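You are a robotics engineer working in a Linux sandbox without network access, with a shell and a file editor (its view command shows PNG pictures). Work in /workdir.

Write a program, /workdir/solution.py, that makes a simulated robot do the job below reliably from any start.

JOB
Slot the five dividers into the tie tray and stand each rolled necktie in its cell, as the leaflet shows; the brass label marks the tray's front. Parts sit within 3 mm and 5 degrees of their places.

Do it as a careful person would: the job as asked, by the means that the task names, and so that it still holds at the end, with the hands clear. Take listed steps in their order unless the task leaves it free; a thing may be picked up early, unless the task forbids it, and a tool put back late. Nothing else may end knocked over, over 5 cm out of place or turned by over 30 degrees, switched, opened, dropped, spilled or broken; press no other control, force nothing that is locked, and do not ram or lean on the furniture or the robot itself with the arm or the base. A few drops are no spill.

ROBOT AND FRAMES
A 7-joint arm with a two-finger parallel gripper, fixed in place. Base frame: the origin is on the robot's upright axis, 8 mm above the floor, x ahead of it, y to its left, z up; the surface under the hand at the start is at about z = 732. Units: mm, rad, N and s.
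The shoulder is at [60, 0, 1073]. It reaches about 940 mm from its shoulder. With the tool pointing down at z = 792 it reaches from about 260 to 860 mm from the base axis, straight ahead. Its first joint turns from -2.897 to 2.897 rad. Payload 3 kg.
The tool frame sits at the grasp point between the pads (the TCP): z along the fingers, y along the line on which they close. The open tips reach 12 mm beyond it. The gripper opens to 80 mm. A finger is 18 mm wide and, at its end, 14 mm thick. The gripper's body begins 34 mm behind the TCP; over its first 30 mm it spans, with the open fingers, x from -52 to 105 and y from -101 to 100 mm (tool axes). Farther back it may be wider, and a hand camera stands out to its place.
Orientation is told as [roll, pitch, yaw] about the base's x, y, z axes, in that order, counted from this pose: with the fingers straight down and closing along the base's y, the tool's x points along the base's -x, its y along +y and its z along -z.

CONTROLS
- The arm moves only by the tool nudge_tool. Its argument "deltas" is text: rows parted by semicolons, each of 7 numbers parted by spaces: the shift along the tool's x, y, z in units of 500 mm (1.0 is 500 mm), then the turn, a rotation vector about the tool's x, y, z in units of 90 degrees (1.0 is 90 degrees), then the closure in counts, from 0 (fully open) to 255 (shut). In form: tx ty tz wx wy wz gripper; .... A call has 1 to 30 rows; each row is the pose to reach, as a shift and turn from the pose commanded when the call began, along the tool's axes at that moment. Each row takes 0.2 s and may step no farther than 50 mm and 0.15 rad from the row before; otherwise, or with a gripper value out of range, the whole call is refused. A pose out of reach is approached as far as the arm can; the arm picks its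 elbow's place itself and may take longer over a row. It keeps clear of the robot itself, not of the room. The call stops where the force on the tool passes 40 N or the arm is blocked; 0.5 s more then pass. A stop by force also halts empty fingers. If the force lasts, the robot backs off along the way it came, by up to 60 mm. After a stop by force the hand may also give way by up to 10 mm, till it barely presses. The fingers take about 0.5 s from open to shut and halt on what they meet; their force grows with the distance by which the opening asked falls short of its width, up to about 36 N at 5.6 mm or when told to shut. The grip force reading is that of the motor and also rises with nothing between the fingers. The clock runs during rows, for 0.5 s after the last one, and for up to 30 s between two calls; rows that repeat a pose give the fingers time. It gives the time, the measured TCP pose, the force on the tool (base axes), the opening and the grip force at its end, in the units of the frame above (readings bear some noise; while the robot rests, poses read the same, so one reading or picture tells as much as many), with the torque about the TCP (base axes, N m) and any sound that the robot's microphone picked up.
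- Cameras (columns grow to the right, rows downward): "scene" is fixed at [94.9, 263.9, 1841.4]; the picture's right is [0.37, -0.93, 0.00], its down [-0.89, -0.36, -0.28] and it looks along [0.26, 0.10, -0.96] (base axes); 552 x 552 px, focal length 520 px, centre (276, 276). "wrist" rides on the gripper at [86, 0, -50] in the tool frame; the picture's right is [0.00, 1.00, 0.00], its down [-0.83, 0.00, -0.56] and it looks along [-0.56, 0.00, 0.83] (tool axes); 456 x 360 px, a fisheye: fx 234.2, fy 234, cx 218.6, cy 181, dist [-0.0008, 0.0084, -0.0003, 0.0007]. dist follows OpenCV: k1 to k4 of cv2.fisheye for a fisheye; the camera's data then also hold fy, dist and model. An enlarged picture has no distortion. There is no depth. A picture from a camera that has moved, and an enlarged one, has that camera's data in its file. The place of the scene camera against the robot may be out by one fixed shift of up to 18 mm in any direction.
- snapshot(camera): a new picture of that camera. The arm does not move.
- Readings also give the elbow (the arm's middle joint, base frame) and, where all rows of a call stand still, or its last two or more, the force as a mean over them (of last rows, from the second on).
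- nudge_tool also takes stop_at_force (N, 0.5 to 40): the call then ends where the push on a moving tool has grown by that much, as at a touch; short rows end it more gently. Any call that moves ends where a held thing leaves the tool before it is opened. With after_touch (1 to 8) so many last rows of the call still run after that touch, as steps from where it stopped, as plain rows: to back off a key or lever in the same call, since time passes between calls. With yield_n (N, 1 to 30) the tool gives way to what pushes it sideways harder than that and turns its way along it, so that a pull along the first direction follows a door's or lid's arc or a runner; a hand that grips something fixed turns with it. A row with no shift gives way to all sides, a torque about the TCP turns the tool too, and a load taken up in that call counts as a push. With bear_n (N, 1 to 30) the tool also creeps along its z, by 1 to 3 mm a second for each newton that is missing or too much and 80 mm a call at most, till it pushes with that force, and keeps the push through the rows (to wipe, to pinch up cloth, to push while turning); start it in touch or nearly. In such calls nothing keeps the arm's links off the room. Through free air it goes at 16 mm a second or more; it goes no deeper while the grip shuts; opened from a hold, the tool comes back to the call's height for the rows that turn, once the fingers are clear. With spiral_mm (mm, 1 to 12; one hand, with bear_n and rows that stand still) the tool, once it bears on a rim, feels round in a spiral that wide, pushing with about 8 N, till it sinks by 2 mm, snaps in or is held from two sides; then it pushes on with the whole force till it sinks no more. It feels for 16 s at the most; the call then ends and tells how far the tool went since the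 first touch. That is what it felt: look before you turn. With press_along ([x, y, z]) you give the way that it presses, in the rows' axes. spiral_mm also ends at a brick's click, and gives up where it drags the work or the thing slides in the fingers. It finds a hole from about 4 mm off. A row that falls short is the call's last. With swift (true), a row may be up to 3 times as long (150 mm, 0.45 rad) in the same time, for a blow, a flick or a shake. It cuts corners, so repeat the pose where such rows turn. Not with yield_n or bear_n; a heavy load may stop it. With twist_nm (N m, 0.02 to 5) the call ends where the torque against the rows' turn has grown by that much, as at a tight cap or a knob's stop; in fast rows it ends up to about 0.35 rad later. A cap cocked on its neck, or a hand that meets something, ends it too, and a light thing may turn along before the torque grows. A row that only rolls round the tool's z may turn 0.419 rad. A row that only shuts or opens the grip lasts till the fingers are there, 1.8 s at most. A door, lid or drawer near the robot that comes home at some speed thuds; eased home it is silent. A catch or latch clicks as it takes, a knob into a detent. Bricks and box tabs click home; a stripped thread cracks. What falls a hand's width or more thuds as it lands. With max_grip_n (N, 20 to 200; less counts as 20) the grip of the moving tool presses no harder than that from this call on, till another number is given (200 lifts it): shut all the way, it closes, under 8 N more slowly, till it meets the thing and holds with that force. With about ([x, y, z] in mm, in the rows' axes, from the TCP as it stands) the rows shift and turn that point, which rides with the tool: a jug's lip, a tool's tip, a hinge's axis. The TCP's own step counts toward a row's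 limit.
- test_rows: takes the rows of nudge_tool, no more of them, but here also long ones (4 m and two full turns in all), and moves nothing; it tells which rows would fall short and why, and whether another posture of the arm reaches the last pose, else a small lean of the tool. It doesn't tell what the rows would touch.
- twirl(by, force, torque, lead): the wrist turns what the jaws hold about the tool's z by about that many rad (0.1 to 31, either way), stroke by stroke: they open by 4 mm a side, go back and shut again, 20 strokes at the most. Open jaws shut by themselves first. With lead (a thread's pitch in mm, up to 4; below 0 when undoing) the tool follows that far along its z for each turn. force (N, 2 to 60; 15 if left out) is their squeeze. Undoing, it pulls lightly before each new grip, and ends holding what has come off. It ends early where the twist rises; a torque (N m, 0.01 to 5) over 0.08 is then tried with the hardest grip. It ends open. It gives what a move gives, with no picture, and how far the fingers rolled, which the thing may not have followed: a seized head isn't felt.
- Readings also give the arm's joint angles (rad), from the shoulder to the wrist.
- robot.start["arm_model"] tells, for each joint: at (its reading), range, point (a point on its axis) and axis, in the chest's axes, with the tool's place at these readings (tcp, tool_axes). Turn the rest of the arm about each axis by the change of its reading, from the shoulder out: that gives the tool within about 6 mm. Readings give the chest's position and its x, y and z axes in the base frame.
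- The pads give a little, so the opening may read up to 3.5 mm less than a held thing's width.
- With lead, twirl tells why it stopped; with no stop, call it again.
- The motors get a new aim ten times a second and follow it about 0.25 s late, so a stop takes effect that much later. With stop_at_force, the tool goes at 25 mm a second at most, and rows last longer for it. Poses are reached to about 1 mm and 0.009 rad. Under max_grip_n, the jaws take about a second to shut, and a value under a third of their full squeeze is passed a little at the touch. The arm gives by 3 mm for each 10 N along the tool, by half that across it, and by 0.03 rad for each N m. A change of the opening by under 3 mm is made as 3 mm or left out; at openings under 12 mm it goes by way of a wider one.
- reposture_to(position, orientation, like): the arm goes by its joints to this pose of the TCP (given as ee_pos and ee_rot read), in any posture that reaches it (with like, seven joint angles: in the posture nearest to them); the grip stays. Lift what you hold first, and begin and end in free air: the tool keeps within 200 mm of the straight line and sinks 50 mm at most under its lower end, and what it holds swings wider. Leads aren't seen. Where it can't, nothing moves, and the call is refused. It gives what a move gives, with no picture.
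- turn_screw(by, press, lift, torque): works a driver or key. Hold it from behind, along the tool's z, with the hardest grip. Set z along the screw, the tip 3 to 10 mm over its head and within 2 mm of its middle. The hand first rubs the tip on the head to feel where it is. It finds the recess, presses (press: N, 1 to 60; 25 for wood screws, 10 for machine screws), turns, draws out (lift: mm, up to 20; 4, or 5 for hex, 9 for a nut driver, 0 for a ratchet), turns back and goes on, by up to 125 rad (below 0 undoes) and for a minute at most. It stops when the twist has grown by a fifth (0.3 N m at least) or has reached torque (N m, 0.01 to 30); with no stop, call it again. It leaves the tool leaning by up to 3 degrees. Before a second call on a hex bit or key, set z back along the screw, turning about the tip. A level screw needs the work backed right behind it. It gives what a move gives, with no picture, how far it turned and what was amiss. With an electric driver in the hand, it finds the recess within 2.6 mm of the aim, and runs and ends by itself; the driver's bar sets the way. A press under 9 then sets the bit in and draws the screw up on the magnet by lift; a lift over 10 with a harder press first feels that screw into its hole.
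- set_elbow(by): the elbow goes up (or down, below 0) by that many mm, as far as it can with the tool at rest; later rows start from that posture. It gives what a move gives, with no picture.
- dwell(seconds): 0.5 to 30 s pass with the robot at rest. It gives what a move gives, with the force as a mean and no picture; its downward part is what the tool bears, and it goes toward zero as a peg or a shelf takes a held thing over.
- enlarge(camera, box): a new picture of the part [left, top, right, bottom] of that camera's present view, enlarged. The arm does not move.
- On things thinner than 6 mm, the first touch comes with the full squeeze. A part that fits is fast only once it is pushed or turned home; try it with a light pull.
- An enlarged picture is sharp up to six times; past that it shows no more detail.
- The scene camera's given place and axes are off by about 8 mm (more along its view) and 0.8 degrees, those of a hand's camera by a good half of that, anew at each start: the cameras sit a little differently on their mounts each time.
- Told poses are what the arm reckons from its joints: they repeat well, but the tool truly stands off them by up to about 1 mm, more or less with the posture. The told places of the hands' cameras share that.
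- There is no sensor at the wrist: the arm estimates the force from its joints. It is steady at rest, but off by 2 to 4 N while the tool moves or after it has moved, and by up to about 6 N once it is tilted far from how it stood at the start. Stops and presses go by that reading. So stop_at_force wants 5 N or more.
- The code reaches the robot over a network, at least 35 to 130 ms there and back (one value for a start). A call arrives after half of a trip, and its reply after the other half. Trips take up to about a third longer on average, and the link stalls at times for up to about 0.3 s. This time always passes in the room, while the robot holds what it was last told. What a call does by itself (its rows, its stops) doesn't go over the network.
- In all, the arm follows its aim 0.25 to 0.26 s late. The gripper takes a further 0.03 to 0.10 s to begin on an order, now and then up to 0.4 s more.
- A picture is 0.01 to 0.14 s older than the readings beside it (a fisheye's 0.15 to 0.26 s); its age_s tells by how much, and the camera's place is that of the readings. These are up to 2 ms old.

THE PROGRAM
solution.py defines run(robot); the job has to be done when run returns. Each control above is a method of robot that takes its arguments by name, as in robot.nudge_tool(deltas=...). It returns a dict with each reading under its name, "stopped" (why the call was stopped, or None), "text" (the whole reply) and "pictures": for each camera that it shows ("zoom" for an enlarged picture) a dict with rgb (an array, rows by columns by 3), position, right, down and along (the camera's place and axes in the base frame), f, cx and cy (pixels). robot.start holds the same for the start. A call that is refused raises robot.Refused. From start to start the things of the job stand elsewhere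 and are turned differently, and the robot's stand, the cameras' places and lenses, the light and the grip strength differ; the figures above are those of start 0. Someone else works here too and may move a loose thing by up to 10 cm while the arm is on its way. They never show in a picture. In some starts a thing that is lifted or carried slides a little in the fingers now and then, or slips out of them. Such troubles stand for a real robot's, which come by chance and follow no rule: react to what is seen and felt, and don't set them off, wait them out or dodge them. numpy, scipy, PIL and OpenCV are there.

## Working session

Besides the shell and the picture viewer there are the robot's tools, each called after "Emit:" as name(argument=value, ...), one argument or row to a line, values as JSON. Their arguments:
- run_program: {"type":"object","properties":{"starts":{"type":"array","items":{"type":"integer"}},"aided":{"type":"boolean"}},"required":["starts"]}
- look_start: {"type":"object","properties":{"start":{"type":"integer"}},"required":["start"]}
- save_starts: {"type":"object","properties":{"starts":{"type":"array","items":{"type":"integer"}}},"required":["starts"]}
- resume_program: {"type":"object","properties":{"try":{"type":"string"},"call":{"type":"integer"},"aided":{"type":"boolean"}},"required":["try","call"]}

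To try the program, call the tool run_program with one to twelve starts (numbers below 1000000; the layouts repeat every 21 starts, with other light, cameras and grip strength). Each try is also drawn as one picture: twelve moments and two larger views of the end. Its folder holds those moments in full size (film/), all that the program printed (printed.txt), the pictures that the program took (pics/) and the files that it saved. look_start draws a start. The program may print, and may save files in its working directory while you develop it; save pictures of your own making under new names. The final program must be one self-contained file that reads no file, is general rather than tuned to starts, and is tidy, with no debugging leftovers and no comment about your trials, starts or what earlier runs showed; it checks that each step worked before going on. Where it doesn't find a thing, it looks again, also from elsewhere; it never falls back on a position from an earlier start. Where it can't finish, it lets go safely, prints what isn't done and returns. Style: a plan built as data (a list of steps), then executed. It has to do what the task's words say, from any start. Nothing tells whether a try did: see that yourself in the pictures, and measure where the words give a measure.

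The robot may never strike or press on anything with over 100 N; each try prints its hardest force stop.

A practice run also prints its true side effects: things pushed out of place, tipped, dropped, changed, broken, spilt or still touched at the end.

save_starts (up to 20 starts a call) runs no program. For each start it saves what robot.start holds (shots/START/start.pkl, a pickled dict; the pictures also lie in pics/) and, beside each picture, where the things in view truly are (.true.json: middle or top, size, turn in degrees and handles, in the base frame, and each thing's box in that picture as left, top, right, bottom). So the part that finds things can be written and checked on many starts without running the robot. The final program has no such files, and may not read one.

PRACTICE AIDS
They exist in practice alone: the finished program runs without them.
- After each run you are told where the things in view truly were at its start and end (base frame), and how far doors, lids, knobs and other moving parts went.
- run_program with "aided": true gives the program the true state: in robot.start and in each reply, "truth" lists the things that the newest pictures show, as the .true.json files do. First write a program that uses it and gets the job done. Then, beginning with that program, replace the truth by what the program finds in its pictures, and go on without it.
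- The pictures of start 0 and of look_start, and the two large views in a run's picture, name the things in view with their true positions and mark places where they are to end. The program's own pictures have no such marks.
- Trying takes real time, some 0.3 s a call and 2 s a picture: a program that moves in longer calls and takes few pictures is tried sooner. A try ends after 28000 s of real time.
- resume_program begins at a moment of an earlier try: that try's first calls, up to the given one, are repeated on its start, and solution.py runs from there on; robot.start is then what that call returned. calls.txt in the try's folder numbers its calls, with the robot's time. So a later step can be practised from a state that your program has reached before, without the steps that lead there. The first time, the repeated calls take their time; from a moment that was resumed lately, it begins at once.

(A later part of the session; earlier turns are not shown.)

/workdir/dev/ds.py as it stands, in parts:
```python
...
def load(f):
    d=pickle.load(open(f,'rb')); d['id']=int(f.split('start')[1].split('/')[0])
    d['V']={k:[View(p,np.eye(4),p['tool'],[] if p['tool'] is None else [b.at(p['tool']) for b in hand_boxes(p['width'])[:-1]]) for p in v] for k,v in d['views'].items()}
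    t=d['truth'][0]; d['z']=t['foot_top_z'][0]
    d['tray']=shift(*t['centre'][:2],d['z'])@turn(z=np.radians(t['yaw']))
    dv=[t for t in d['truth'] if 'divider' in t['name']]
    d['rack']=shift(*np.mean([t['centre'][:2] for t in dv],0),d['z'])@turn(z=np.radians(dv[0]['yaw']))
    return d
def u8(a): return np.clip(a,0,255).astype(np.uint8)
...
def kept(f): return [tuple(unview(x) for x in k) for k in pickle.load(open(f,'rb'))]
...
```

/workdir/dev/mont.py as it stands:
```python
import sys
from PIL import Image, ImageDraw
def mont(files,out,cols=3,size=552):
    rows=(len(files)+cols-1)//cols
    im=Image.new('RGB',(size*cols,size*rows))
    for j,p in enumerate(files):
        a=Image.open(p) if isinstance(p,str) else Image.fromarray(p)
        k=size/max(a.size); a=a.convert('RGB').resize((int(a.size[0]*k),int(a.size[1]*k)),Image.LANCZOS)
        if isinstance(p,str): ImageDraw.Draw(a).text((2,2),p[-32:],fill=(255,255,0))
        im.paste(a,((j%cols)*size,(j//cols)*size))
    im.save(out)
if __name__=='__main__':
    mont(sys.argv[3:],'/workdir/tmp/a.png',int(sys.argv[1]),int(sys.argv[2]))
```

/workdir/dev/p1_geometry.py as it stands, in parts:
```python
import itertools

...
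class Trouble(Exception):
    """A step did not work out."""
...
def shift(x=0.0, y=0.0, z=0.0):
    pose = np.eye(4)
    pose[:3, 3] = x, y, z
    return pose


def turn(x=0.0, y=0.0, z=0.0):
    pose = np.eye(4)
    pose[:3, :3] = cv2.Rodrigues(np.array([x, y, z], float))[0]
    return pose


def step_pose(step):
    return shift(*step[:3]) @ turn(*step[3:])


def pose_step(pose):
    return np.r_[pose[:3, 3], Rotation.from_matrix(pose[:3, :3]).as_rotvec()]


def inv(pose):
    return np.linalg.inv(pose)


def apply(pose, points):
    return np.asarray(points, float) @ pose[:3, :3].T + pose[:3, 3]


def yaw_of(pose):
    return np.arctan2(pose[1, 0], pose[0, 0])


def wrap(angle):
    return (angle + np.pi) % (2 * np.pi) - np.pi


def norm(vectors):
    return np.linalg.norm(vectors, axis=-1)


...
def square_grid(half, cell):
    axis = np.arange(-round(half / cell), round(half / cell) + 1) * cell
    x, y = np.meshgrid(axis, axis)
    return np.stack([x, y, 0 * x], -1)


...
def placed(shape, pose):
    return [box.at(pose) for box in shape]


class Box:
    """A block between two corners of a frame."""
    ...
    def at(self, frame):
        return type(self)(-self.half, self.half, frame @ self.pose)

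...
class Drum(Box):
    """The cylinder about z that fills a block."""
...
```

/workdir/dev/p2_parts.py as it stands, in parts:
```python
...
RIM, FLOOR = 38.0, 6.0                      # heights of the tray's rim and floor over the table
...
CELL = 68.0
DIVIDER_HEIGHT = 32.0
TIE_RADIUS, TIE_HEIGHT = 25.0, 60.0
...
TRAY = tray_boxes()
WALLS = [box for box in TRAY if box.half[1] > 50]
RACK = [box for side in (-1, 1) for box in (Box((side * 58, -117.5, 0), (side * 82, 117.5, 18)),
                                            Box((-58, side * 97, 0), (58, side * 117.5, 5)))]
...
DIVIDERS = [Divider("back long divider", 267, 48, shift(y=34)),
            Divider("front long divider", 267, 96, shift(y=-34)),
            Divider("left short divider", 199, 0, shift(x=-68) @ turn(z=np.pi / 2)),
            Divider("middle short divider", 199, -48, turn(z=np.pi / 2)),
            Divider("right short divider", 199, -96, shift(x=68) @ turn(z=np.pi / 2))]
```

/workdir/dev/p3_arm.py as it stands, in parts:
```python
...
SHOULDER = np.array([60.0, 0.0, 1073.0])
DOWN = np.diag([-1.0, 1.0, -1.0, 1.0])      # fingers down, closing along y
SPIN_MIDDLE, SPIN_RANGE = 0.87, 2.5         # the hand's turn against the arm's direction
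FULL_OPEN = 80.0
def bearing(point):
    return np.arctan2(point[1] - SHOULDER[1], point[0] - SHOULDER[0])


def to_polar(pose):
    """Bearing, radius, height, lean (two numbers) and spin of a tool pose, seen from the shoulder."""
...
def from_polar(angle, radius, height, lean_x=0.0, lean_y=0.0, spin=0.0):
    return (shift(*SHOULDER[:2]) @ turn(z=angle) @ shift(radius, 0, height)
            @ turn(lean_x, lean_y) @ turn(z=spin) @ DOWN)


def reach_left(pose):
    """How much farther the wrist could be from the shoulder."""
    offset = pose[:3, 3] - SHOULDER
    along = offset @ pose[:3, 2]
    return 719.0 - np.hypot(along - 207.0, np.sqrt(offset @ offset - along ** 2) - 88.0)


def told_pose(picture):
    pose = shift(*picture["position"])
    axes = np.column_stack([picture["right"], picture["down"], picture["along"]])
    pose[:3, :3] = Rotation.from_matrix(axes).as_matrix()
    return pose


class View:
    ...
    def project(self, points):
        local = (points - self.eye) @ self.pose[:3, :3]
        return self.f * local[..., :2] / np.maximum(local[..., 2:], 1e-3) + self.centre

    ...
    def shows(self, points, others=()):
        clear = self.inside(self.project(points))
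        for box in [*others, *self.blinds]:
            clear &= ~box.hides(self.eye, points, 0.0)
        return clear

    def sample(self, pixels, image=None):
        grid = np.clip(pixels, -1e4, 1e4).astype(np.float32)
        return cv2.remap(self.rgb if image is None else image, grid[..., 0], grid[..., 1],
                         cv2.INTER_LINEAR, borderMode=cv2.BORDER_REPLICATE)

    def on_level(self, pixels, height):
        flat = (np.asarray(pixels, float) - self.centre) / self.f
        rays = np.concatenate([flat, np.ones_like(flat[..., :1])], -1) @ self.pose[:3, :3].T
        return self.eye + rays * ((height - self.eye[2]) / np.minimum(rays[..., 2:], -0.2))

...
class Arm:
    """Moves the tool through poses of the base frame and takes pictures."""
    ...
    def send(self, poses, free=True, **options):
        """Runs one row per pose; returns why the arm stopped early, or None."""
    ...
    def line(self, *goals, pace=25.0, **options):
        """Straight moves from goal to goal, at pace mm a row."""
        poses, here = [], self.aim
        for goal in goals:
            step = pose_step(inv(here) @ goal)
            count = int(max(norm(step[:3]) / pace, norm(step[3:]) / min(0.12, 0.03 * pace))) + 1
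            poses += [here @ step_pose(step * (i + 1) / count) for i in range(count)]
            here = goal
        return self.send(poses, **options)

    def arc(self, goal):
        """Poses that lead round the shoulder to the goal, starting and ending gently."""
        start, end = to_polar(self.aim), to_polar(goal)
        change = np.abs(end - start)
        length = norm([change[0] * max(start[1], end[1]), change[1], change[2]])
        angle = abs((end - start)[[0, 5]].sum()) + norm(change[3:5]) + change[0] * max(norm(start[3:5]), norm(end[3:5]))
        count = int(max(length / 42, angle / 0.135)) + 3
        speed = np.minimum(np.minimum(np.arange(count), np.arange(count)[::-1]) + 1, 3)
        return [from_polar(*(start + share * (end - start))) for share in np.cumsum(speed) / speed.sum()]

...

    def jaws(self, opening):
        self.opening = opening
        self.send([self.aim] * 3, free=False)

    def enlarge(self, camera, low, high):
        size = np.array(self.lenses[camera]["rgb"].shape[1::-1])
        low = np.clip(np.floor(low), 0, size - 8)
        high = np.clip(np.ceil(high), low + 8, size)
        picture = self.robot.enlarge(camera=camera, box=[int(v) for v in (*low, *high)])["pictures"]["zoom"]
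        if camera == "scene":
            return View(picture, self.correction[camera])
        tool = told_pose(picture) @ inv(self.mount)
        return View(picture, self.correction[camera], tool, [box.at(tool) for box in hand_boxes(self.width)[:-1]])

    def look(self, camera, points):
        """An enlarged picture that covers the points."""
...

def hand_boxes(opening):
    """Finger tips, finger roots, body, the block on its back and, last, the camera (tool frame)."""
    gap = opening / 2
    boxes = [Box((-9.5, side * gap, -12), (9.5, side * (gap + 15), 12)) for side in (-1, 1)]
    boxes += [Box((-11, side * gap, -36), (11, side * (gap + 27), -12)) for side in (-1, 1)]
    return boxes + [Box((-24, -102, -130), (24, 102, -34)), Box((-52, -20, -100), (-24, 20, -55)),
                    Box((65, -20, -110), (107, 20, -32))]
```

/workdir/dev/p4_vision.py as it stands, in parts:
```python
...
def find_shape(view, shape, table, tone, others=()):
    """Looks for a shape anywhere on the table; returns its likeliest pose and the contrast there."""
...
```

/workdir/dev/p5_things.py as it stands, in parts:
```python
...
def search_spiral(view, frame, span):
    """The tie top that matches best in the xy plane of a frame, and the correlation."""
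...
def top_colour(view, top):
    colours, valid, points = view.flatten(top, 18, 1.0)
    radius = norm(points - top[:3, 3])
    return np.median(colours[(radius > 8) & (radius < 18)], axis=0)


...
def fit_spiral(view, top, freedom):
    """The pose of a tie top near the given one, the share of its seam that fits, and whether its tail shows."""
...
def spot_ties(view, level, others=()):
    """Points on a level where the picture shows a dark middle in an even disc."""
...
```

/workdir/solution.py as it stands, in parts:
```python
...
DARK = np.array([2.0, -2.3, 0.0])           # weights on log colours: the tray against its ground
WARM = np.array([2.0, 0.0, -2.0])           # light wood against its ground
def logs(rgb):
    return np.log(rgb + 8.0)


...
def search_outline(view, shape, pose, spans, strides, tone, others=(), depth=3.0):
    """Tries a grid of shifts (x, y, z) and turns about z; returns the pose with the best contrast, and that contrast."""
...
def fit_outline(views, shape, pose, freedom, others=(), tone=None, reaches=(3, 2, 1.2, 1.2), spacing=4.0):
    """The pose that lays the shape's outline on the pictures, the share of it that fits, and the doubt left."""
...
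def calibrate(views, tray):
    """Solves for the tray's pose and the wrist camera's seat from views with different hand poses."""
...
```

```bash
cd /workdir && python3 - <<'E'
s=open('dev/p2_parts.py').read()
s=s.rstrip()+'''


class Tie:
    """Its frame lies in the middle of its top; its tint is the log of its colour over the table's."""

    def __init__(self, colour, tint, place):
        self.name, self.tint = f"{colour} tie", np.array(tint)
        self.box = Drum((-TIE_RADIUS, -TIE_RADIUS, -TIE_HEIGHT), (TIE_RADIUS, TIE_RADIUS, 0))
        self.in_tray = shift(CELL * (place % 4 - 1.5), CELL * (1 - place // 4), FLOOR + TIE_HEIGHT)


# As the leaflet shows them: row by row from the back, each row from the left, all tails to the left.
TIES = [Tie(colour, tint, place) for place, (colour, tint) in enumerate([
    ("red", (-0.08, -1.05, -0.95)), ("orange", (0.16, -0.43, -1.17)),
    ("yellow", (0.22, 0.08, -0.98)), ("green", (-0.98, -0.33, -0.82)),
    ("teal", (-1.10, -0.20, -0.11)), ("blue", (-1.03, -0.76, -0.11)),
    ("purple", (-0.37, -0.76, -0.03)), ("pink", (0.23, -0.21, 0.00)),
    ("white", (0.20, 0.22, 0.21)), ("grey", (-0.24, -0.21, -0.15)),
    ("brown", (-0.28, -0.62, -0.85))])]


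'''
open('dev/p2_parts.py','w').write(s)

s=open('dev/p3_arm.py').read()
s=s.replace('''            here = goal
        return self.send(poses, **options)''','''            here = goal
        return self.send(poses + [here] * 2, **options)''')
a=s.index('    def arc(self'); b=s.index('    def jaws')
s=s[:a]+'''    def can_follow(self, poses):
        sparse = poses[::-1][::len(poses) // 30 + 2][::-1]
        return "fall short" not in self.robot.test_rows(deltas=self.rows(sparse))["text"]

'''+s[b:]
s=s.replace('''def reach_left(pose):''','''def arc(origin, goal):
    """Poses that lead round the shoulder to the goal, starting and ending gently."""
    start, end = to_polar(origin), to_polar(goal)
    change = np.abs(end - start)
    length = norm([change[0] * max(start[1], end[1]), change[1], change[2]])
    angle = (abs((end - start)[[0, 5]].sum()) + norm(change[3:5])
             + change[0] * max(norm(start[3:5]), norm(end[3:5])))
    count = int(max(length / 40, angle / 0.135)) + 3
    speed = np.minimum(np.minimum(np.arange(count), np.arange(count)[::-1]) + 1, 3)
    return [from_polar(*(start + share * (end - start))) for share in np.cumsum(speed) / speed.sum()]


def reach_left(pose):''').replace('''def told_pose''','''def in_reach(pose):
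    polar = to_polar(pose)
    return reach_left(pose) > 3 and polar[1] > 225 and abs(polar[5] - SPIN_MIDDLE) < SPIN_RANGE


def told_pose''')
s=s.replace("[box.at(tool) for box in hand_boxes(self.width)[:-1]]","placed(hand_boxes(self.width)[:5], tool)")
a=s.index('def hand_boxes')
s=s[:a]+'''def hand_boxes(opening):
    """Finger tips, finger roots, body, the block on its back, the camera and the wrist (tool frame)."""
    gap = opening / 2
    boxes = [Box((-9.5, side * gap, -14), (9.5, side * (gap + 15), 12)) for side in (-1, 1)]
    boxes += [Box((-11, side * gap, -36), (11, side * (gap + 27), -14)) for side in (-1, 1)]
    return boxes + [Box((-26, -102, -105), (26, 102, -34)), Box((-52, -20, -105), (-26, 20, -55)),
                    Box((60, -20, -110), (107, 20, -32)), Drum((-60, -60, -290), (60, 60, -105))]


@functools.lru_cache
def hand_skin(opening):
    return np.concatenate([box.skin(min(0.6 * box.half.min() + 1, 22)) for box in hand_boxes(opening)])


def clearance(poses, skin, boxes):
    """For each pose, how far its skin points stay from the boxes (30 mm at most)."""
    poses = np.array(poses)
    points = skin @ poses[:, :3, :3].transpose(0, 2, 1) + poses[:, None, :3, 3]
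    least = np.full(points.shape[:2], 30.0)
    for box in boxes:
        span = np.abs(box.pose[:3, :3]) @ box.half + 30
        near = np.logical_and.reduce([np.abs(points[..., i] - box.pose[i, 3]) < span[i] for i in range(3)])
        least[near] = np.minimum(least[near], box.distance(points[near]))
    return least.min(1)


'''
open('dev/p3_arm.py','w').write(s)
s=open('dev/p1_geometry.py').read().replace("import itertools","import functools\nimport itertools")
open('dev/p1_geometry.py','w').write(s)
E
sed -i "s/hand_boxes(p\['width'\])\[:-1\]/hand_boxes(p['width'])[:5]/" dev/ds.py
cat > dev/p6_bench.py <<'E'
# ---------------------------------------------------------------- knowing where things are

ROUGH_TABLE = 735.0                         # only for the first looks; the tray then gives the height
HOVER = 135.0                               # height of the TCP over the table between two places


class Bench:
    """Keeps track of the things on the table and moves the hand among them."""

    def __init__(self, robot):
        self.arm = Arm(robot)
        self.table = ROUGH_TABLE
        self.frames = {"table": np.eye(4)}
        self.rests = {}                     # part -> (what it rests in, its pose there)
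        self.tints = {tie: tie.tint for tie in TIES}
        self.table_colour = None
        scene = self.arm.lenses["scene"]
        self.ahead = bearing(scene["position"] + np.multiply(
            scene["along"], (ROUGH_TABLE - scene["position"][2]) / scene["along"][2]))

    def pose_of(self, part):
        holder, pose = self.rests[part]
        return (self.arm.pose if holder == "hand" else self.frames[holder]) @ pose

    def contents(self, holder, skip=()):
        return [part.box.at(pose) for part, (place, pose) in self.rests.items() if place == holder and part not in skip]

    def obstacles(self, *skip):
        boxes = []
        for name, frame in self.frames.items():
            shape = {"tray": WALLS, "rack": RACK, "leaflet": [LEAFLET], "table": []}[name]
            boxes += placed(([] if name in skip else shape) + self.contents(name, skip), frame)
        return boxes

    def screens(self, *skip):
        """Everything that may hide something from the camera."""
        return self.obstacles(*skip) + placed(self.contents("hand", skip), self.arm.pose)

    def room(self, poses, opening, *skip):
        ground = Box((-2000, -2000, 0), (2000, 2000, self.table))
        return clearance(poses, hand_skin(round(opening)), self.obstacles(*skip) + [ground])

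    # ------------------------------------------------------------ moving

    def route(self, goal):
        """A clear way to the goal, drawn in or raised where need be; None if there is none."""
        here, load = self.arm.aim, self.contents("hand")
        skin = np.concatenate([hand_skin(round(max(self.arm.width, self.arm.opening)))] + [box.skin(10) for box in load])
        obstacles = self.obstacles()
        ends = clearance([here, goal], skin, obstacles)
        if not in_reach(goal) or ends[1] < 3:
            return None
        for inward, upward in ((0, 0), (0, 30), (60, 0), (60, 40), (160, 50), (300, 200)):
            stops = [here]
            for end in (here, goal) if inward + upward else ():
                polar = to_polar(end)
                polar[1:3] = max(polar[1] - inward, min(polar[1], 380)), polar[2] + upward
                stops.append(from_polar(*polar))
            poses = [pose for one, other in zip(stops, stops[1:] + [goal]) for pose in arc(one, other)]
            if (min(map(reach_left, poses)) > 0 and clearance(poses, skin, obstacles).min() > min(18, ends.min() - 2)
                    and self.arm.can_follow(poses)):
                return poses + [goal] * 2
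        return None

    def travel(self, *goals):
        """Goes to the first of the goals that can be reached."""
        for goal in goals:
            poses = self.route(goal)
            if poses:
                stopped = self.arm.send(poses)
                if stopped:
                    raise Trouble(f"the arm was stopped on its way ({stopped})")
                return
        raise Trouble("there is no clear way for the hand")

    def move(self, *goals, **options):
        stopped = self.arm.line(*goals, **options)
        if stopped:
            raise Trouble(f"the hand was stopped ({stopped})")

    def vantages(self, target, height, spins=(0.0,), lean=0.25, slant=0.2):
        """Hand poses from which the camera sees the target from that height, the best first."""
        for inward, spin in itertools.product((0, 50, 100, 160, -70), spins):
            heading = turn(z=bearing(target) + spin)
            hand = heading @ turn(y=lean) @ DOWN
            eye = target + apply(heading, [-height * np.tan(slant), 0, height + abs(inward) / 2])
            pose = shift(*eye - apply(hand, self.arm.mount[:3, 3]) - apply(turn(z=bearing(target)), [inward, 0, 0])) @ hand
            if in_reach(pose) and self.room([pose], FULL_OPEN)[0] > 20:
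                yield pose

    # ------------------------------------------------------------ finding things

    def sweep(self, stops):
        """Wide pictures from above everything, at pairs of bearing (from straight ahead) and radius."""
        for angle, radius in stops:
            self.travel(from_polar(self.ahead + angle, radius, self.table + 335, 0, 0.25))
            yield self.arm.enlarge("wrist", (0, 0), (456, 300))

    def find_tray(self):
        for view in self.sweep([(0, 480), (0.3, 600), (-0.3, 600), (0.6, 450), (-0.6, 450)]):
            pose, _ = find_shape(view, WALLS, self.table, DARK)
            pose, _ = search_outline(view, WALLS, pose, (8, 8, 20, 0.03), (2, 2, 5, 0.015), DARK)
            pose, share = fit_outline([view], WALLS, pose, [5, 5, 10, 0, 0, 0.03], DARK)
            log("find tray", share, S(pose))  #dev
            if share > 0.6:
                self.frames["tray"], self.ahead = pose, bearing(pose[:3, 3])
                return
        raise Trouble("the tray was not found")

    def find_leaflet(self):
        guess = shift(*self.frames["tray"][:3, 3]) @ turn(z=self.ahead - np.pi / 2) @ shift(y=320)
        for view in self.sweep([(0, 600), (-0.3, 620), (0.3, 620), (0, 740)]):
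            pose, contrast = find_leaflet(view, guess, 280, 0.96)
            log("find leaflet", contrast, S(inv(guess) @ pose)); keep("leaflet", view, pose)  #dev
            if contrast > 0.4:
                self.frames["leaflet"] = pose
                return
        raise Trouble("the leaflet was not found")

    def find_rack(self):
        shape = RACK + self.contents("rack")
        for view in self.sweep([(0.5, 580), (0.8, 500), (0.2, 680), (-0.5, 580), (1.1, 580)]):
            pose, contrast = find_shape(view, shape, self.table, WARM, self.obstacles("rack", *DIVIDERS))
            pose, share = fit_outline([view], shape, pose, [5, 5, 0, 0, 0, 0.03], WARM)
            log("find rack", contrast, share, S(pose)); keep("rack", view, pose)  #dev
            if contrast > 0.3 and share > 0.55:
                self.frames["rack"] = pose
                return
        raise Trouble("the rack was not found")

    def calibrate_camera(self):
        tray, views = self.frames["tray"], []
        for spin, lean, height in ((-1.4, 0.25, 270), (0, 0, 230), (0, 0.55, 300), (1.5, 0.3, 270),
                                   (3.0, 0.45, 320), (3.0, 0.15, 280)):
            self.travel(*self.vantages(apply(tray, [0, 0, RIM]), height, [spin, 0.8 * spin], lean, 0.45 - lean))
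            views.append(self.arm.look("wrist", Box((-160, -125, 0), (160, 125, RIM), tray).skin(80)))
        tray, correction, misfit = calibrate(views, tray)
        log("calibrate", misfit, S(correction), off(self, "tray", tray))  #dev
        if misfit > 2.5:
            raise Trouble("the looks at the tray do not agree")
        self.frames["tray"], self.table, self.arm.correction["wrist"] = tray, tray[2, 3], correction

    def sight(self, name):
        """Measures anew where the tray or the rack stands, from where the hand is; returns how far it has moved."""
        shape, tone = (TRAY, DARK) if name == "tray" else (RACK + self.contents("rack"), WARM)
        own = [] if name == "tray" else [part for part in DIVIDERS if self.rests[part][0] == "rack"]
        before = self.frames[name]
        view = self.arm.look("wrist", Box((-165, -135, 0), (165, 135, RIM), before).skin(60))
        screens = self.screens(name, *own)
        pose, contrast = search_outline(view, shape, before, (12, 12, 0, 0.06), (2, 2, 1, 0.02), tone, screens)
        pose, share = fit_outline([view], shape, pose, [3, 3, 0, 0, 0, 0.02], tone, screens)
        log("sight", name, contrast, share, S(inv(before) @ pose), off(self, name, pose)); keep("sight" + name, view, pose)  #dev
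        if contrast < 0.35 or share < 0.6:
            raise Trouble(f"the {name} is not where it was")
        self.frames[name] = pose
        return view

    def find_front(self):
        """Turns the tray's frame so that the brass label lies at -y."""
        tray = self.frames["tray"]
        for side in sorted((tray, tray @ turn(z=np.pi)), key=lambda side: norm(apply(side, [0, -100, 0]) - SHOULDER)):
            facing = wrap(yaw_of(side) + np.pi / 2 - self.ahead)
            self.frames["tray"] = side
            self.travel(*self.vantages(apply(side, [0, -108, 20]), 230, [facing, 0.7 * facing], 0.0, 0.5))
            view = self.sight("tray")
            wall = np.stack(np.meshgrid(np.arange(-90, 91, 3), [-108.5], np.arange(12, 27, 2)), -1)[0]
            points = apply(self.frames["tray"], wall)
            green, clear = logs(view.sample(view.project(points)))[..., 1], view.shows(points, self.screens())
            label, wood = green[clear & (np.abs(wall[..., 0]) < 28)], green[clear & (np.abs(wall[..., 0]) > 45)]
            if min(len(label), len(wood)) > 40:
                log("label", np.median(label) - np.median(wood), len(label), len(wood))  #dev
                if np.median(label) - np.median(wood) < 0.3:
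                    self.frames["tray"] = self.frames["tray"] @ turn(z=np.pi)
                return
        raise Trouble("the brass label was not seen")

    def examine_tie(self, point, span=14.0):
        """A close picture of a standing tie's top near a point: its pose, colour and whether the tail shows."""
        frame = shift(*point)
        view = self.arm.look("wrist", apply(frame, square_grid(span + 26, span + 26)).reshape(-1, 3))
        top, match = search_spiral(view, frame, span)
        if match < 0.5:
            log("  no tie at", point, match)  #dev
            return None
        top, share, tail_shows = fit_spiral(view, top, [5, 5, 0.5, 0, 0])
        top[:3, 3] = view.on_level(view.project(top[:3, 3]), point[2])
        log("  tie", match, share, tail_shows, off(self, "tie", top))  #dev
        return top, logs(top_colour(view, top)) - self.table_colour, tail_shows

    def new_ties(self, view, known):
        """The standing ties in a picture that are not among the known points."""
        hidden = self.obstacles(*TIES) + [Box((-142, -108, 0), (142, 108, 70), self.frames["tray"])]
        spots = [spot for spot in spot_ties(view, self.table + TIE_HEIGHT, hidden)
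                 if all(norm(spot - point) > 12 for point in known)]
        return [found for found in map(self.examine_tie, spots) if found]

    def find_ties(self):
        """Finds the ties that stand outside the tray and tells them apart by colour."""
        wanted = [tie for tie in TIES if self.rests.get(tie, ["table"])[0] == "table"]
        found = []
        for view in self.sweep([(-0.4, 420), (-0.4, 700), (-0.85, 680), (-0.95, 420), (0.1, 380), (0.05, 700),
                                (0.55, 680), (0.7, 400), (-0.2, 560), (-0.65, 560), (-1.3, 560)]):
            keep("survey", view, self.table)  #dev
            if self.table_colour is None:
                self.table_colour = logs(np.median(view.rgb[100:-100], axis=(0, 1)))
            found += self.new_ties(view, [top[:3, 3] for top, _, _ in found])
            if len(found) >= len(wanted):
                break
        for tie in wanted:
            self.rests.pop(tie, None)
        if not found:
            return
        differences = np.array([[tint - self.tints[tie] for tie in wanted] for _, tint, _ in found])
        cast = np.zeros(3)
        for _ in range(3):
            rows, columns = optimize.linear_sum_assignment(norm(differences - cast) ** 2)
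            cast = np.median(differences[rows, columns], axis=0) * (len(rows) > 4)
        for row, column in zip(rows, columns):
            self.rests[wanted[column]], self.tints[wanted[column]] = ("table", found[row][0]), found[row][1]
            log("TINT", wanted[column].name, found[row][1], found[row][1] - cast, off(self, wanted[column], found[row][0]))  #dev


E
cat > dev/p7_job.py <<'E'
# ---------------------------------------------------------------- the steps of the job

END_TO_GRIP = 81.5                          # a held divider's near end stays in the camera's view
DIVIDER_OPENING, TIE_OPENING = 26.0, 64.0
ROLL = 0.3

# A divider goes in leaning, so that one lower edge finds the slots: first its near end, which is drawn
# against wall and rib, then its far end. Rows: gap of the near end from its wall; that end's shift
# toward the rib and height over the rim; the same for the far end; the lean.
OVER_SLOTS = (2.2, 0.3, 8.0, 0.0, 16.0, ROLL)
INTO_SLOTS = [(2.2, 0.3, -2.0, 0.0, 6.0, ROLL),
              (-1.0, 3.0, -3.5, 0.0, 4.0, ROLL),
              (-1.5, 2.8, -3.5, 0.0, -2.0, ROLL),
              (-1.5, 2.8, -3.5, 3.0, -3.5, ROLL),
              (-1.2, 3.4, -6.0, 3.6, -6.0, 0.0),
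              (-1.0, 3.4, -12.0, 3.6, -12.0, 0.0)]
HOME = (-1.0, 3.4, -33.0, 3.6, -33.0, 0.0)


def divider_grip(divider):
    return shift(END_TO_GRIP - divider.length / 2, 0, DIVIDER_HEIGHT - 8) @ DOWN


def slotting_pose(divider, side, stage):
    """The divider's pose at a stage of going in, in the frame of its final place."""
    gap, near_y, near_z, far_y, far_z, roll = stage
    length = divider.length
    return (shift(gap - length / 2 - 0.5, side * near_y, DIVIDER_HEIGHT + near_z)
            @ turn(z=side * (far_y - near_y) / length) @ turn(y=(near_z - far_z) / length)
            @ turn(x=-side * roll) @ shift(length / 2, -2 * side, 0))


def tie_grips(lean, back, depth):
    return [turn(z=angle) @ shift(back, 0, -depth) @ turn(y=lean) @ DOWN for angle in np.arange(48) * np.pi / 24]


class Job(Bench):

    def above(self, pose, height=HOVER):
        return shift(z=self.table + height - pose[2, 3]) @ pose

    def survey(self):
        self.rests.update({divider: ("rack", divider.in_rack) for divider in DIVIDERS})
        self.find_tray()
        self.find_leaflet()
        self.calibrate_camera()
        self.find_leaflet()
        self.find_rack()
        self.find_ties()
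        self.find_front()

    # ------------------------------------------------------------ dividers

    def rack_grip(self, divider, rack):
        """The divider's frame in the rack, turned so that its grip lies on the robot's side."""
        ways = [rack @ divider.in_rack @ turn(z=flip) for flip in (0, np.pi)]
        ways = [way for way in ways if abs(to_polar(way @ DOWN)[5] - SPIN_MIDDLE) < SPIN_RANGE - 0.2]
        return max(ways, key=lambda way: reach_left(way @ divider_grip(divider)))

    def grasp_divider(self, divider, grip):
        self.arm.opening = DIVIDER_OPENING
        self.travel(self.above(self.rack_grip(divider, self.frames["rack"]) @ grip))
        view = self.sight("rack")
        pose, share = fit_outline([view], [divider.box], self.rack_grip(divider, self.frames["rack"]),
                                  [3, 0.5, 0, 0, 0, 0.005], WARM, self.screens(divider))
        log("divider in rack", share, off(self, divider, pose))  #dev
        self.move(shift(z=35) @ pose @ grip)
        self.move(pose @ grip, pace=5, stop_at_force=10)
        self.arm.jaws(0)
        if not 1.5 < self.arm.width < 5.5:
            raise Trouble(f"the {divider.name} is not between the fingers")
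        miss = pose_step(grip @ inv(self.arm.pose) @ pose) * [1, 0, 1, 0, 1, 0]
        self.rests[divider] = "hand", inv(grip) @ step_pose(miss)

    def slide_rack(self, distance):
        """Slides the rack along its rails, by the divider in its middle."""
        handle = DIVIDERS[2]
        self.grasp_divider(handle, shift(z=DIVIDER_HEIGHT - 8) @ DOWN)
        self.rests[handle] = "rack", handle.in_rack
        step = shift(*distance * self.frames["rack"][:3, 1])
        self.frames["rack"] = step @ self.frames["rack"]
        self.move(shift(z=1) @ self.arm.aim, shift(z=1) @ step @ self.arm.aim, pace=5, stop_at_force=12)
        self.arm.jaws(DIVIDER_OPENING)
        self.move(self.above(self.arm.aim), pace=15)
        self.sight("rack")

    def draw_rack_near(self, divider):
        self.rack_home = getattr(self, "rack_home", self.frames["rack"])
        for distance in range(0, -200, -10):
            grip = self.rack_grip(divider, self.frames["rack"] @ shift(y=distance)) @ divider_grip(divider)
            if reach_left(grip) > (12 if distance else 5):
                if distance:
                    self.slide_rack(distance)
                return

    def put_rack_back(self):
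        distance = (inv(self.frames["rack"]) @ self.rack_home)[1, 3]
        if distance > 8:
            self.slide_rack(distance)

    def check_divider_in_hand(self, divider):
        held = self.rests[divider][1]
        near = Box((-divider.length / 2 - 12, -12, 20), (END_TO_GRIP - divider.length / 2 - 8, 12, 32))
        view = self.arm.look("wrist", near.at(self.arm.pose @ held).skin(40))
        pose, share = fit_outline([view], [divider.box], view.tool @ held, [5, 1, 5, 0.01, 0.05, 0.01], None,
                                  reaches=(2, 1, 0.6), spacing=1.5)
        log("in hand", share, S(inv(view.tool @ held) @ pose), off(self, divider, view.tool @ held)); keep("hand", view, held, DIVIDERS.index(divider), truth(self, divider))  #dev

    def slot_divider(self, divider):
        self.draw_rack_near(divider)
        self.grasp_divider(divider, divider_grip(divider))
        self.check_divider_in_hand(divider)
        self.move(shift(z=25) @ self.arm.aim, pace=5, stop_at_force=12)
        self.move(self.above(self.arm.aim, 80))

        def hand(flip, side, stage):
            return (self.frames["tray"] @ divider.in_tray @ turn(z=flip) @ slotting_pose(divider, side, stage)
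                    @ inv(self.rests[divider][1]))

        def merit(way):
            poses = [hand(*way, stage) for stage in (OVER_SLOTS, INTO_SLOTS[3], HOME)]
            spin = to_polar(poses[0])[5]
            return (all(map(in_reach, poses)) and abs(spin - SPIN_MIDDLE) < SPIN_RANGE - 0.15,
                    min(self.room(poses, 4, *DIVIDERS).min(), 15) - 3 * abs(spin))

        way = max(itertools.product((0, np.pi), (-1, 1)), key=merit)
        self.travel(self.above(hand(*way, HOME), 80))
        self.move(self.above(self.arm.aim, 115))
        self.sight("tray")
        self.move(hand(*way, OVER_SLOTS), pace=10)
        self.check_divider_in_hand(divider)
        self.move(*[hand(*way, stage) for stage in INTO_SLOTS], pace=1, free=False, stop_at_force=20)
        self.check_divider_in_hand(divider)
        self.move(hand(*way, HOME), pace=3, free=False, stop_at_force=20)
        self.check_divider_in_hand(divider)
        self.rests[divider] = "tray", divider.in_tray
        self.arm.jaws(20)
        self.move(self.above(self.arm.aim), pace=15)
        self.sight("tray")

    # ------------------------------------------------------------ ties

    def choose_grip(self, tie, grips, *places):
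        """The grip (in the tie's frame) that leaves the hand the most room at all places, and that room."""
        grips = [grip for grip in grips if all(in_reach(place @ grip) for place in places)
                 and all(abs(to_polar(place @ grip)[5] - SPIN_MIDDLE) < SPIN_RANGE - 0.15 for place in places)]
        if not grips:
            return None, -np.inf
        rooms = np.min([self.room([place @ grip for grip in grips], TIE_OPENING, tie) for place in places], axis=0)
        turning = np.array([sum(abs(to_polar(place @ grip)[5]) for place in places) for grip in grips])
        best = np.argmax(np.minimum(rooms, 9) - 0.5 * turning)
        return grips[best], rooms[best]

    def check_tie_in_hand(self, tie):
        held = self.rests[tie][1]
        view = self.arm.look("wrist", Box((-32, -32, -12), (32, 32, 4), self.arm.pose @ held).skin(70))
        top, match = search_spiral(view, view.tool @ held, 10)
        top, share, tail_shows = fit_spiral(view, top, [4, 4, 4, 0.1, 0.1])
        log("tie in hand", self.arm.width, match, share, tail_shows, S(inv(view.tool @ held) @ top), off(self, tie, view.tool @ held), off(self, tie, top)); keep("tiehand", view, held, TIES.index(tie), truth(self, tie))  #dev

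    def grasp_tie(self, tie, grip):
        holder, _ = self.rests[tie]
        self.arm.opening = TIE_OPENING
        self.travel(self.above(self.pose_of(tie) @ grip, 120))
        found = self.examine_tie(self.pose_of(tie)[:3, 3])
        if not found:
            raise Trouble(f"the {tie.name} is not where it was")
        top = found[0]
        self.move(shift(z=32) @ top @ grip)
        self.move(top @ grip, pace=5, stop_at_force=10)
        self.arm.jaws(0)
        if not 35 < self.arm.width < 54:
            raise Trouble(f"the {tie.name} is not between the fingers")
        held = inv(self.arm.pose) @ top
        held[1, 3] = 0
        self.rests[tie] = "hand", held
        self.check_tie_in_hand(tie)
        self.move(shift(z=78) @ self.arm.aim, pace=15)

    def set_tie_down(self, tie, holder, pose):
        def hand(height):
            return shift(z=height) @ self.frames[holder] @ pose @ inv(self.rests[tie][1])
        self.travel(hand(78 - (FLOOR if holder == "tray" else 0)))
        if holder == "tray":
            self.sight("tray")
        self.check_tie_in_hand(tie)
        self.move(hand(40), pace=15)
        self.move(hand(-0.5), pace=5, free=False, stop_at_force=12)
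        self.check_tie_in_hand(tie)
        self.rests[tie] = holder, pose
        self.arm.jaws(TIE_OPENING - 4)
        self.move(self.above(self.arm.aim), pace=15)

    def bring_tie_near(self, tie):
        top = self.pose_of(tie)
        for style in ((0, 0, 12), (0.2, 0, 12), (0.4, 0, 12), (0.6, 0, 11), (0.75, 3, 9), (0.8, 9, 7), (0.8, 14, 6)):
            grip, room = self.choose_grip(tie, tie_grips(*style), top)
            log("style", style, room)  #dev
            if room > 2:
                break
        else:
            raise Trouble(f"the hand has no room to take the {tie.name}")
        for spot in self.free_spots(tie, top):
            place = shift(*spot - top[:3, 3]) @ top @ turn(z=bearing(spot) - bearing(top[:3, 3]))
            if in_reach(place @ grip) and self.room([place @ grip], TIE_OPENING, tie)[0] > 6:
                self.grasp_tie(tie, grip)
                self.set_tie_down(tie, "table", place)
                return
        raise Trouble(f"there is no free spot for the {tie.name}")

    def free_spots(self, tie, top):
        self.stood = getattr(self, "stood", []) + [box.pose[:2, 3] for box in self.obstacles()]
        grid = apply(shift(*top[:2, 3], self.table + TIE_HEIGHT), square_grid(500, 12)).reshape(-1, 3)
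        radius = norm(grid[:, :2] - SHOULDER[:2])
        grid = grid[(spatial.Delaunay(self.stood).find_simplex(grid[:, :2]) >= 0) & (radius > 480) & (radius < 770)]
        gap = np.min([box.distance(grid - [0, 0, 45]) for box in self.obstacles(tie)], axis=0)
        grid, gap = grid[gap > 42], gap[gap > 42]
        return grid[np.argsort(norm(grid - top[:3, 3]) - 4 * np.minimum(gap, 65))]

    def stand_tie(self, tie):
        self.stood = getattr(self, "stood", []) + [box.pose[:2, 3] for box in self.obstacles()]
        for _ in range(2):
            grip, room = self.choose_grip(tie, tie_grips(0, 0, 12), self.pose_of(tie), self.frames["tray"] @ tie.in_tray)
            log("room", room)  #dev
            if room > 1.5:
                break
            self.bring_tie_near(tie)
        else:
            raise Trouble(f"the hand has no room to take the {tie.name}")
        self.grasp_tie(tie, grip)
        self.set_tie_down(tie, "tray", tie.in_tray)
        self.sight("tray")
        found = self.examine_tie(self.pose_of(tie)[:3, 3])
        log("SEAT", found and S(inv(self.pose_of(tie)) @ found[0]))  #dev

    def withdraw(self):
        self.travel(from_polar(self.ahead, 400, self.table + 300))


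PLAN = [("look over the table", Job.survey, ()),
        *[(f"slot in the {divider.name}", Job.slot_divider, (divider,)) for divider in DIVIDERS[:2]],
        ("put the rack back", Job.put_rack_back, ()),
        *[(f"slot in the {divider.name}", Job.slot_divider, (divider,)) for divider in DIVIDERS[2:]],
        *[(f"stand the {tie.name} in its cell", Job.stand_tie, (tie,)) for tie in TIES],
        ("take the hand away", Job.withdraw, ())]


def run(robot):
    job = Job(robot)
    for title, step, arguments in PLAN:
        log("==", title)  #dev
        try:
            step(job, *arguments)
        except Trouble as trouble:
            print(f"not done: {title}: {trouble}")
            robot.dwell(seconds=3)  #dev
            return
E
cat > dev/devtail.py <<'E'


import pickle, time
np.set_printoptions(precision=2, suppress=True, linewidth=200)
KEPT = []; STATE = {"truth": None, "calls": 0, "t0": time.time()}
def S(p): return (pose_step(p) * [1, 1, 1, 57.3, 57.3, 57.3]).round(1)
def log(*a):
    print(f"[{STATE['calls']}]", *[round(float(x), 2) if isinstance(x, (float, np.floating)) else x for x in a], file=open("log.txt", "a"))
def keep(*k):
    KEPT.append(tuple(x.__dict__ | {"blinds": [(b.half, b.pose) for b in x.blinds], "rgb": x.rgb.astype(np.uint8), "call": STATE["calls"]} if isinstance(x, View) else x for x in k))
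def truth(job, part, near=None):
    T = STATE["truth"]
    if not T: return None
    key = part if isinstance(part, str) else ("necktie" if "tie" in part.name else " ".join(part.name.split()[1:]))
    key = {"tie": "necktie"}.get(key, key)
    if near is None: near = job.pose_of(part)[:3, 3]
    T = [t for t in T if key in t["name"]]
    return min(T, key=lambda t: norm(np.array(t["centre"]) - near)) if T else None
def off(job, part, pose):
    name = part if isinstance(part, str) else part.name
    mid = apply(pose, [0, -1, 19] if name == "tray" else [0, 0, -30] if "tie" in name else [0, 0, 16])
    t = truth(job, part, mid)
    if not t or norm(mid - t["centre"]) > 45: return "-"
    a = wrap(yaw_of(pose) - np.radians(t["yaw"]))
    if "divider" in name: a = wrap(2 * a) / 2
    return f"ERR{(mid - t['centre']).round(1)} {np.degrees(a):.1f} tilt {t.get('tilt')}"
class Spy:
    def __init__(self, robot): self.r = robot; self.start = robot.start; self.Refused = robot.Refused
    def __getattr__(self, name):
        def call(**k):
            out = getattr(self.r, name)(**k); STATE["calls"] += 1
            if out.get("truth"): STATE["truth"] = out["truth"]
            if out.get("stopped") or any(w in out["text"] for w in ("thud", "click", "sound")): log("!!", name, out["text"][:200].replace("\n", " "), "...", out["text"][-100:].replace("\n", " "))
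            return out
        return call
_run = run
def run(robot):
    try: _run(Spy(robot))
    finally:
        log("real", time.time() - STATE["t0"], "cpu", time.process_time())
        pickle.dump(KEPT, open("data.pkl", "wb"))
E
cat > dev/build.sh <<'E'
#!/bin/bash
# build.sh dev|final
cd /workdir
if [ "$1" = final ]; then cat dev/p[0-9]*.py | grep -v '#dev$' > solution.py; else cat dev/p[0-9]*.py dev/devtail.py $2 > solution.py; fi
python3 -m py_compile solution.py
E
chmod +x dev/build.sh; dev/build.sh dev; df -h /workdir | tail -1
```

```text
/dev/vda        252G  2.5G   79G   3% /
```

Emit:
run_program(
  starts=[0],
  aided=true,
)

```text
start 0: the program ran to its end; ended at 172 s after 163 calls; force stops 0; side effects: none; picture: runs/015_start0/film.png
truly, at the start (base frame, mm): tie tray middle [449.0, 371.0, 751.0], turned -54.0 degrees; long divider middle [248.0, 684.0, 754.0], turned -39.0 degrees; long divider middle [278.0, 722.0, 754.0], turned -39.0 degrees; short divider middle [158.0, 571.0, 754.0], turned -39.0 degrees; short divider middle [188.0, 609.0, 754.0], turned -39.0 degrees; short divider middle [218.0, 647.0, 754.0], turned -39.0 degrees; rolled necktie middle [671.0, -14.0, 762.0], turned -22.0 degrees; rolled necktie middle [784.0, 22.0, 762.0], turned 18.0 degrees; rolled necktie middle [676.0, 375.0, 762.0], turned 8.0 degrees; rolled necktie middle [327.0, 261.0, 762.0], turned 137.0 degrees; rolled necktie middle [685.0, 191.0, 762.0], turned 21.0 degrees; rolled necktie middle [481.0, 149.0, 762.0], turned 39.0 degrees; rolled necktie middle [581.0, 189.0, 762.0], turned -131.0 degrees; rolled necktie middle [754.0, 277.0, 762.0], turned -137.0 degrees; rolled necktie middle [800.0, 216.0, 762.0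], turned -70.0 degrees; rolled necktie middle [539.0, 93.0, 762.0], turned 18.0 degrees
truly, at the end (base frame, mm): tie tray middle [452.0, 366.0, 751.0], turned -54.0 degrees; long divider middle [481.0, 387.0, 754.0], turned -54.0 degrees; long divider middle [426.0, 347.0, 754.0], turned -54.0 degrees; short divider middle [158.0, 570.0, 754.0], turned -38.0 degrees; short divider middle [186.0, 607.0, 754.0], turned -39.0 degrees; short divider middle [217.0, 646.0, 754.0], turned -38.0 degrees; rolled necktie middle [671.0, -14.0, 762.0], turned -22.0 degrees; rolled necktie middle [784.0, 22.0, 762.0], turned 18.0 degrees; rolled necktie middle [676.0, 375.0, 762.0], turned 8.0 degrees; rolled necktie middle [327.0, 261.0, 762.0], turned 137.0 degrees; rolled necktie middle [685.0, 191.0, 762.0], turned 21.0 degrees; rolled necktie middle [481.0, 149.0, 762.0], turned 39.0 degrees; rolled necktie middle [581.0, 189.0, 762.0], turned -131.0 degrees; rolled necktie middle [754.0, 277.0, 762.0], turned -137.0 degrees; rolled necktie middle [800.0, 216.0, 762.0], turned -70.0 degrees; rolled necktie middle [539.0, 93.0, 762.0], turned 18.0 degrees
not done: slot in the left short divider: the rack is not where it was
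```

```bash
cd /workdir && cat runs/015_start0/log.txt | sed 's/  */ /g'
```

```text
[0] == look over the table
[3] find tray 0.96 [447.7 375.2 730.1 -0. 0. -54.6]
[6] find leaflet 0.53 [-76. 34. 0. 0. 0. 0.9]
[24] calibrate 0.58 [-3.6 -1.2 -1.2 -0.2 0.2 -0.2] ERR[-0.4 1.3 -0.4] -0.4 tilt 0
[27] find leaflet 0.54 [-78. 34. 0. 0. 0. 0.9]
[30] find rack 0.24 0.74 [215.8 647.6 731.6 -0. 0. -38.7]
[33] find rack 0.31 0.9 [215.7 647.1 731.6 0. -0. -38.8]
[37] tie 0.85 1.0 True ERR[-1.4 0.7 -0.4] 1.0 tilt 0
[38] tie 0.81 1.0 True ERR[-1.2 1.7 -0.4] 1.3 tilt 0
[39] tie 0.76 0.98 True ERR[-1.4 1.7 -0.4] -1.9 tilt 0
[40] tie 0.73 0.95 True ERR[-1.8 1.4 -0.4] -2.9 tilt 0
[41] tie 0.77 1.0 True ERR[-1.7 0.4 -0.4] -1.1 tilt 0
[42] no tie at [204.8 227.83 791.57] 0.18
[43] tie 0.71 1.0 True -
[47] tie 0.6 1.0 False ERR[ 0. 1.4 -0.4] 6.0 tilt 0
[48] tie 0.84 1.0 True ERR[-0.6 1.4 -0.4] -0.1 tilt 0
[49] no tie at [723.72 504.48 791.57] 0.17
[50] tie 0.78 0.99 True ERR[-0.5 1.2 -0.4] 1.0 tilt 0
[51] no tie at [554.22 -65.52 791.57] 0.18
[55] no tie at [676.15 300.26 791.57] 0.25
[56] tie 0.83 1.0 True ERR[-0.4 0.9 -0.4] -0.8 tilt 0
[57] no tie at [ 568.15 -259.24 791.57] 0.17
[61] no tie at [ 536.3 -146.75 791.57] 0.2
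[62] no tie at [ 227.3 -391.25 791.57] 0.17
[66] no tie at [205.7 652.28 791.57] 0.2
[67] no tie at [ 49.7 79.28 791.57] 0.0
[68] no tie at [702.2 502.28 791.57] 0.17
[69] no tie at [123.2 554.78 791.57] 0.22
[70] no tie at [580.7 668.78 791.57] 0.17
[71] no tie at [702.2 217.28 791.57] 0.2
[75] no tie at [272.74 735.47 791.57] 0.17
[76] no tie at [370.24 655.97 791.57] 0.15
[77] no tie at [742.24 250.97 791.57] 0.19
[78] no tie at [569.74 690.47 791.57] 0.21
[79] no tie at [215.74 633.47 791.57] 0.23
[83] no tie at [ 7.4 491.93 791.57] 0.16
[84] no tie at [-117.1 646.43 791.57] 0.15
[85] no tie at [602.9 652.43 791.57] 0.21
[86] no tie at [-117.1 776.93 791.57] 0.22
[90] no tie at [213.88 695.02 791.57] 0.2
[91] no tie at [342.88 96.52 791.57] 0.19
[92] no tie at [252.88 611.02 791.57] 0.2
[93] no tie at [ 3.88 369.52 791.57] 0.15
[94] no tie at [159.88 687.52 791.57] 0.24
[98] no tie at [513.3 689.56 791.57] 0.18
[99] no tie at [717.3 542.56 791.57] 0.2
[100] no tie at [219.3 619.06 791.57] 0.25
[104] no tie at [ 483.85 -185.14 791.57] 0.17
[108] tie 0.79 0.95 True ERR[-1.5 0.4 -0.4] -0.9 tilt 0
[109] no tie at [ 282.39 -521.27 791.57] 0.17
[110] no tie at [ 438.39 -398.27 791.57] 0.18
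[110] TINT green tie [-0.76 -0.22 -0.6 ] [-0.68 -0.13 -0.62] ERR[-1.4 0.7 -0.4] 1.0 tilt 0
[110] TINT grey tie [-0.32 -0.31 -0.18] [-0.24 -0.22 -0.21] ERR[-1.2 1.7 -0.4] 1.3 tilt 0
[110] TINT pink tie [ 0.12 -0.28 -0. ] [ 0.2 -0.19 -0.03] ERR[-1.4 1.7 -0.4] -1.9 tilt 0
[110] TINT white tie [0.18 0.17 0.23] [0.26 0.26 0.21] ERR[-1.8 1.4 -0.4] -2.9 tilt 0
[110] TINT yellow tie [ 0.14 -0.02 -0.6 ] [ 0.22 0.07 -0.62] ERR[-1.7 0.4 -0.4] -1.1 tilt 0
[110] TINT brown tie [-0.43 -0.71 -0.83] [-0.35 -0.62 -0.85] -
[110] TINT blue tie [-1.15 -0.9 -0.24] [-1.07 -0.81 -0.26] ERR[ 0. 1.4 -0.4] 6.0 tilt 0
[110] TINT purple tie [-0.66 -1.03 -0.28] [-0.58 -0.94 -0.31] ERR[-0.6 1.4 -0.4] -0.1 tilt 0
[110] TINT red tie [-0.17 -0.99 -0.78] [-0.09 -0.9 -0.8 ] ERR[-0.5 1.2 -0.4] 1.0 tilt 0
[110] TINT teal tie [-1. -0.29 -0.18] [-0.92 -0.2 -0.2 ] ERR[-0.4 0.9 -0.4] -0.8 tilt 0
[110] TINT orange tie [ 0.21 -0.28 -0.54] [ 0.29 -0.19 -0.56] ERR[-1.5 0.4 -0.4] -0.9 tilt 0
[113] sight tray 0.69 0.96 [-0.1 0.4 0. 0. 0. -0.1] ERR[-0.1 1.6 -0.4] -0.5 tilt 0
[113] label 0.66 152 240
[113] == slot in the back long divider
[116] sight rack 0.55 0.78 [-0.6 0.1 0. 0. 0. 0.2] -
[116] divider in rack 0.69 ERR[-4. 2.1 -0.4] 0.2 tilt 0
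[120] in hand 1.0 [-0.8 1.5 -7.1 0.6 -2.8 -0.3] ERR[-3. 2.1 -0.2] 0.1 tilt 0
[126] sight tray 0.55 0.92 [ 0.2 -0.5 -0. 0. 0. 0.1] ERR[-0.5 1.2 -0.4] -0.3 tilt 0
[128] in hand 1.0 [-1.9 1.5 -9.5 0.5 -0.4 -0.1] ERR[-1.8 3.2 -0.4] 0.4 tilt 17
[131] in hand 0.98 [-2.9 -0.1 -3.6 -0.4 1. -0.1] ERR[-2.5 3.6 -0.5] -0.4 tilt 1
[133] in hand 1.0 [-1. -0.6 4.9 -0.4 -3. -0.3] ERR[-2.5 3.3 -0.1] -0.3 tilt 0
[136] sight tray 0.56 0.91 [ 3.7 -1.2 0. 0. 0. 0. ] ERR[-0.3 1.5 -0.4] -0.3 tilt 0
[136] == slot in the front long divider
[139] sight rack 0.53 0.69 [-0.2 -1.8 0. 0. 0. -0. ] -
[139] divider in rack 0.68 ERR[-2.9 0. -0.4] 0.4 tilt 0
[143] in hand 0.95 [-0.7 -0.1 -1.3 -0.3 0.2 -0. ] ERR[-1.5 1.3 -0.2] -0.3 tilt 0
[149] sight tray 0.61 0.92 [ 0.4 -0.4 0. -0. 0. 0. ] ERR[-0.4 0.9 -0.4] -0.3 tilt 0
[151] in hand 1.0 [-0.8 -0.2 -1.8 -0.2 0.3 -0.1] ERR[-1.5 1.3 -0.7] -0.1 tilt 17
[154] in hand 1.0 [-0.7 -0.6 8.7 1.1 -1.4 -0.1] ERR[-0.8 0.8 -1. ] -0.3 tilt 1
[156] in hand 0.96 [ 2.2 -0.6 7.2 -0.6 -5.6 -0.4] ERR[-1.2 1.6 -1.4] -0.2 tilt 0
[159] sight tray 0.58 0.84 [2. 1.3 0. 0. 0. 0.1] ERR[-0.2 1. -0.4] -0.3 tilt 0
[159] == put the rack back
[159] == slot in the left short divider
[162] sight rack 0.51 0.56 [ 0.2 0.8 -0. 0. -0. 0. ] -
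[163] real 140.87 cpu 11.73
```

```bash
cd /workdir && cat > tmp/t1.py <<'E'
exec(open('/workdir/dev/ds.py').read())
K=kept('runs/015_start0/data.pkl')
V=[k[1] for k in K if k[0]=='survey'][:4]+[k[1] for k in K if k[0]=='rack'][:1]+[k[1] for k in K if k[0]=='sightrack'][::2]+[k[1] for k in K if k[0]=='hand'][:2]
print([round(v.f) for v in V])
mont([u8(v.rgb) for v in V],'tmp/a.png',3,456)
E
python3 tmp/t1.py
```

```text
[106, 106, 106, 106, 106, 150, 158, 291, 291]
```

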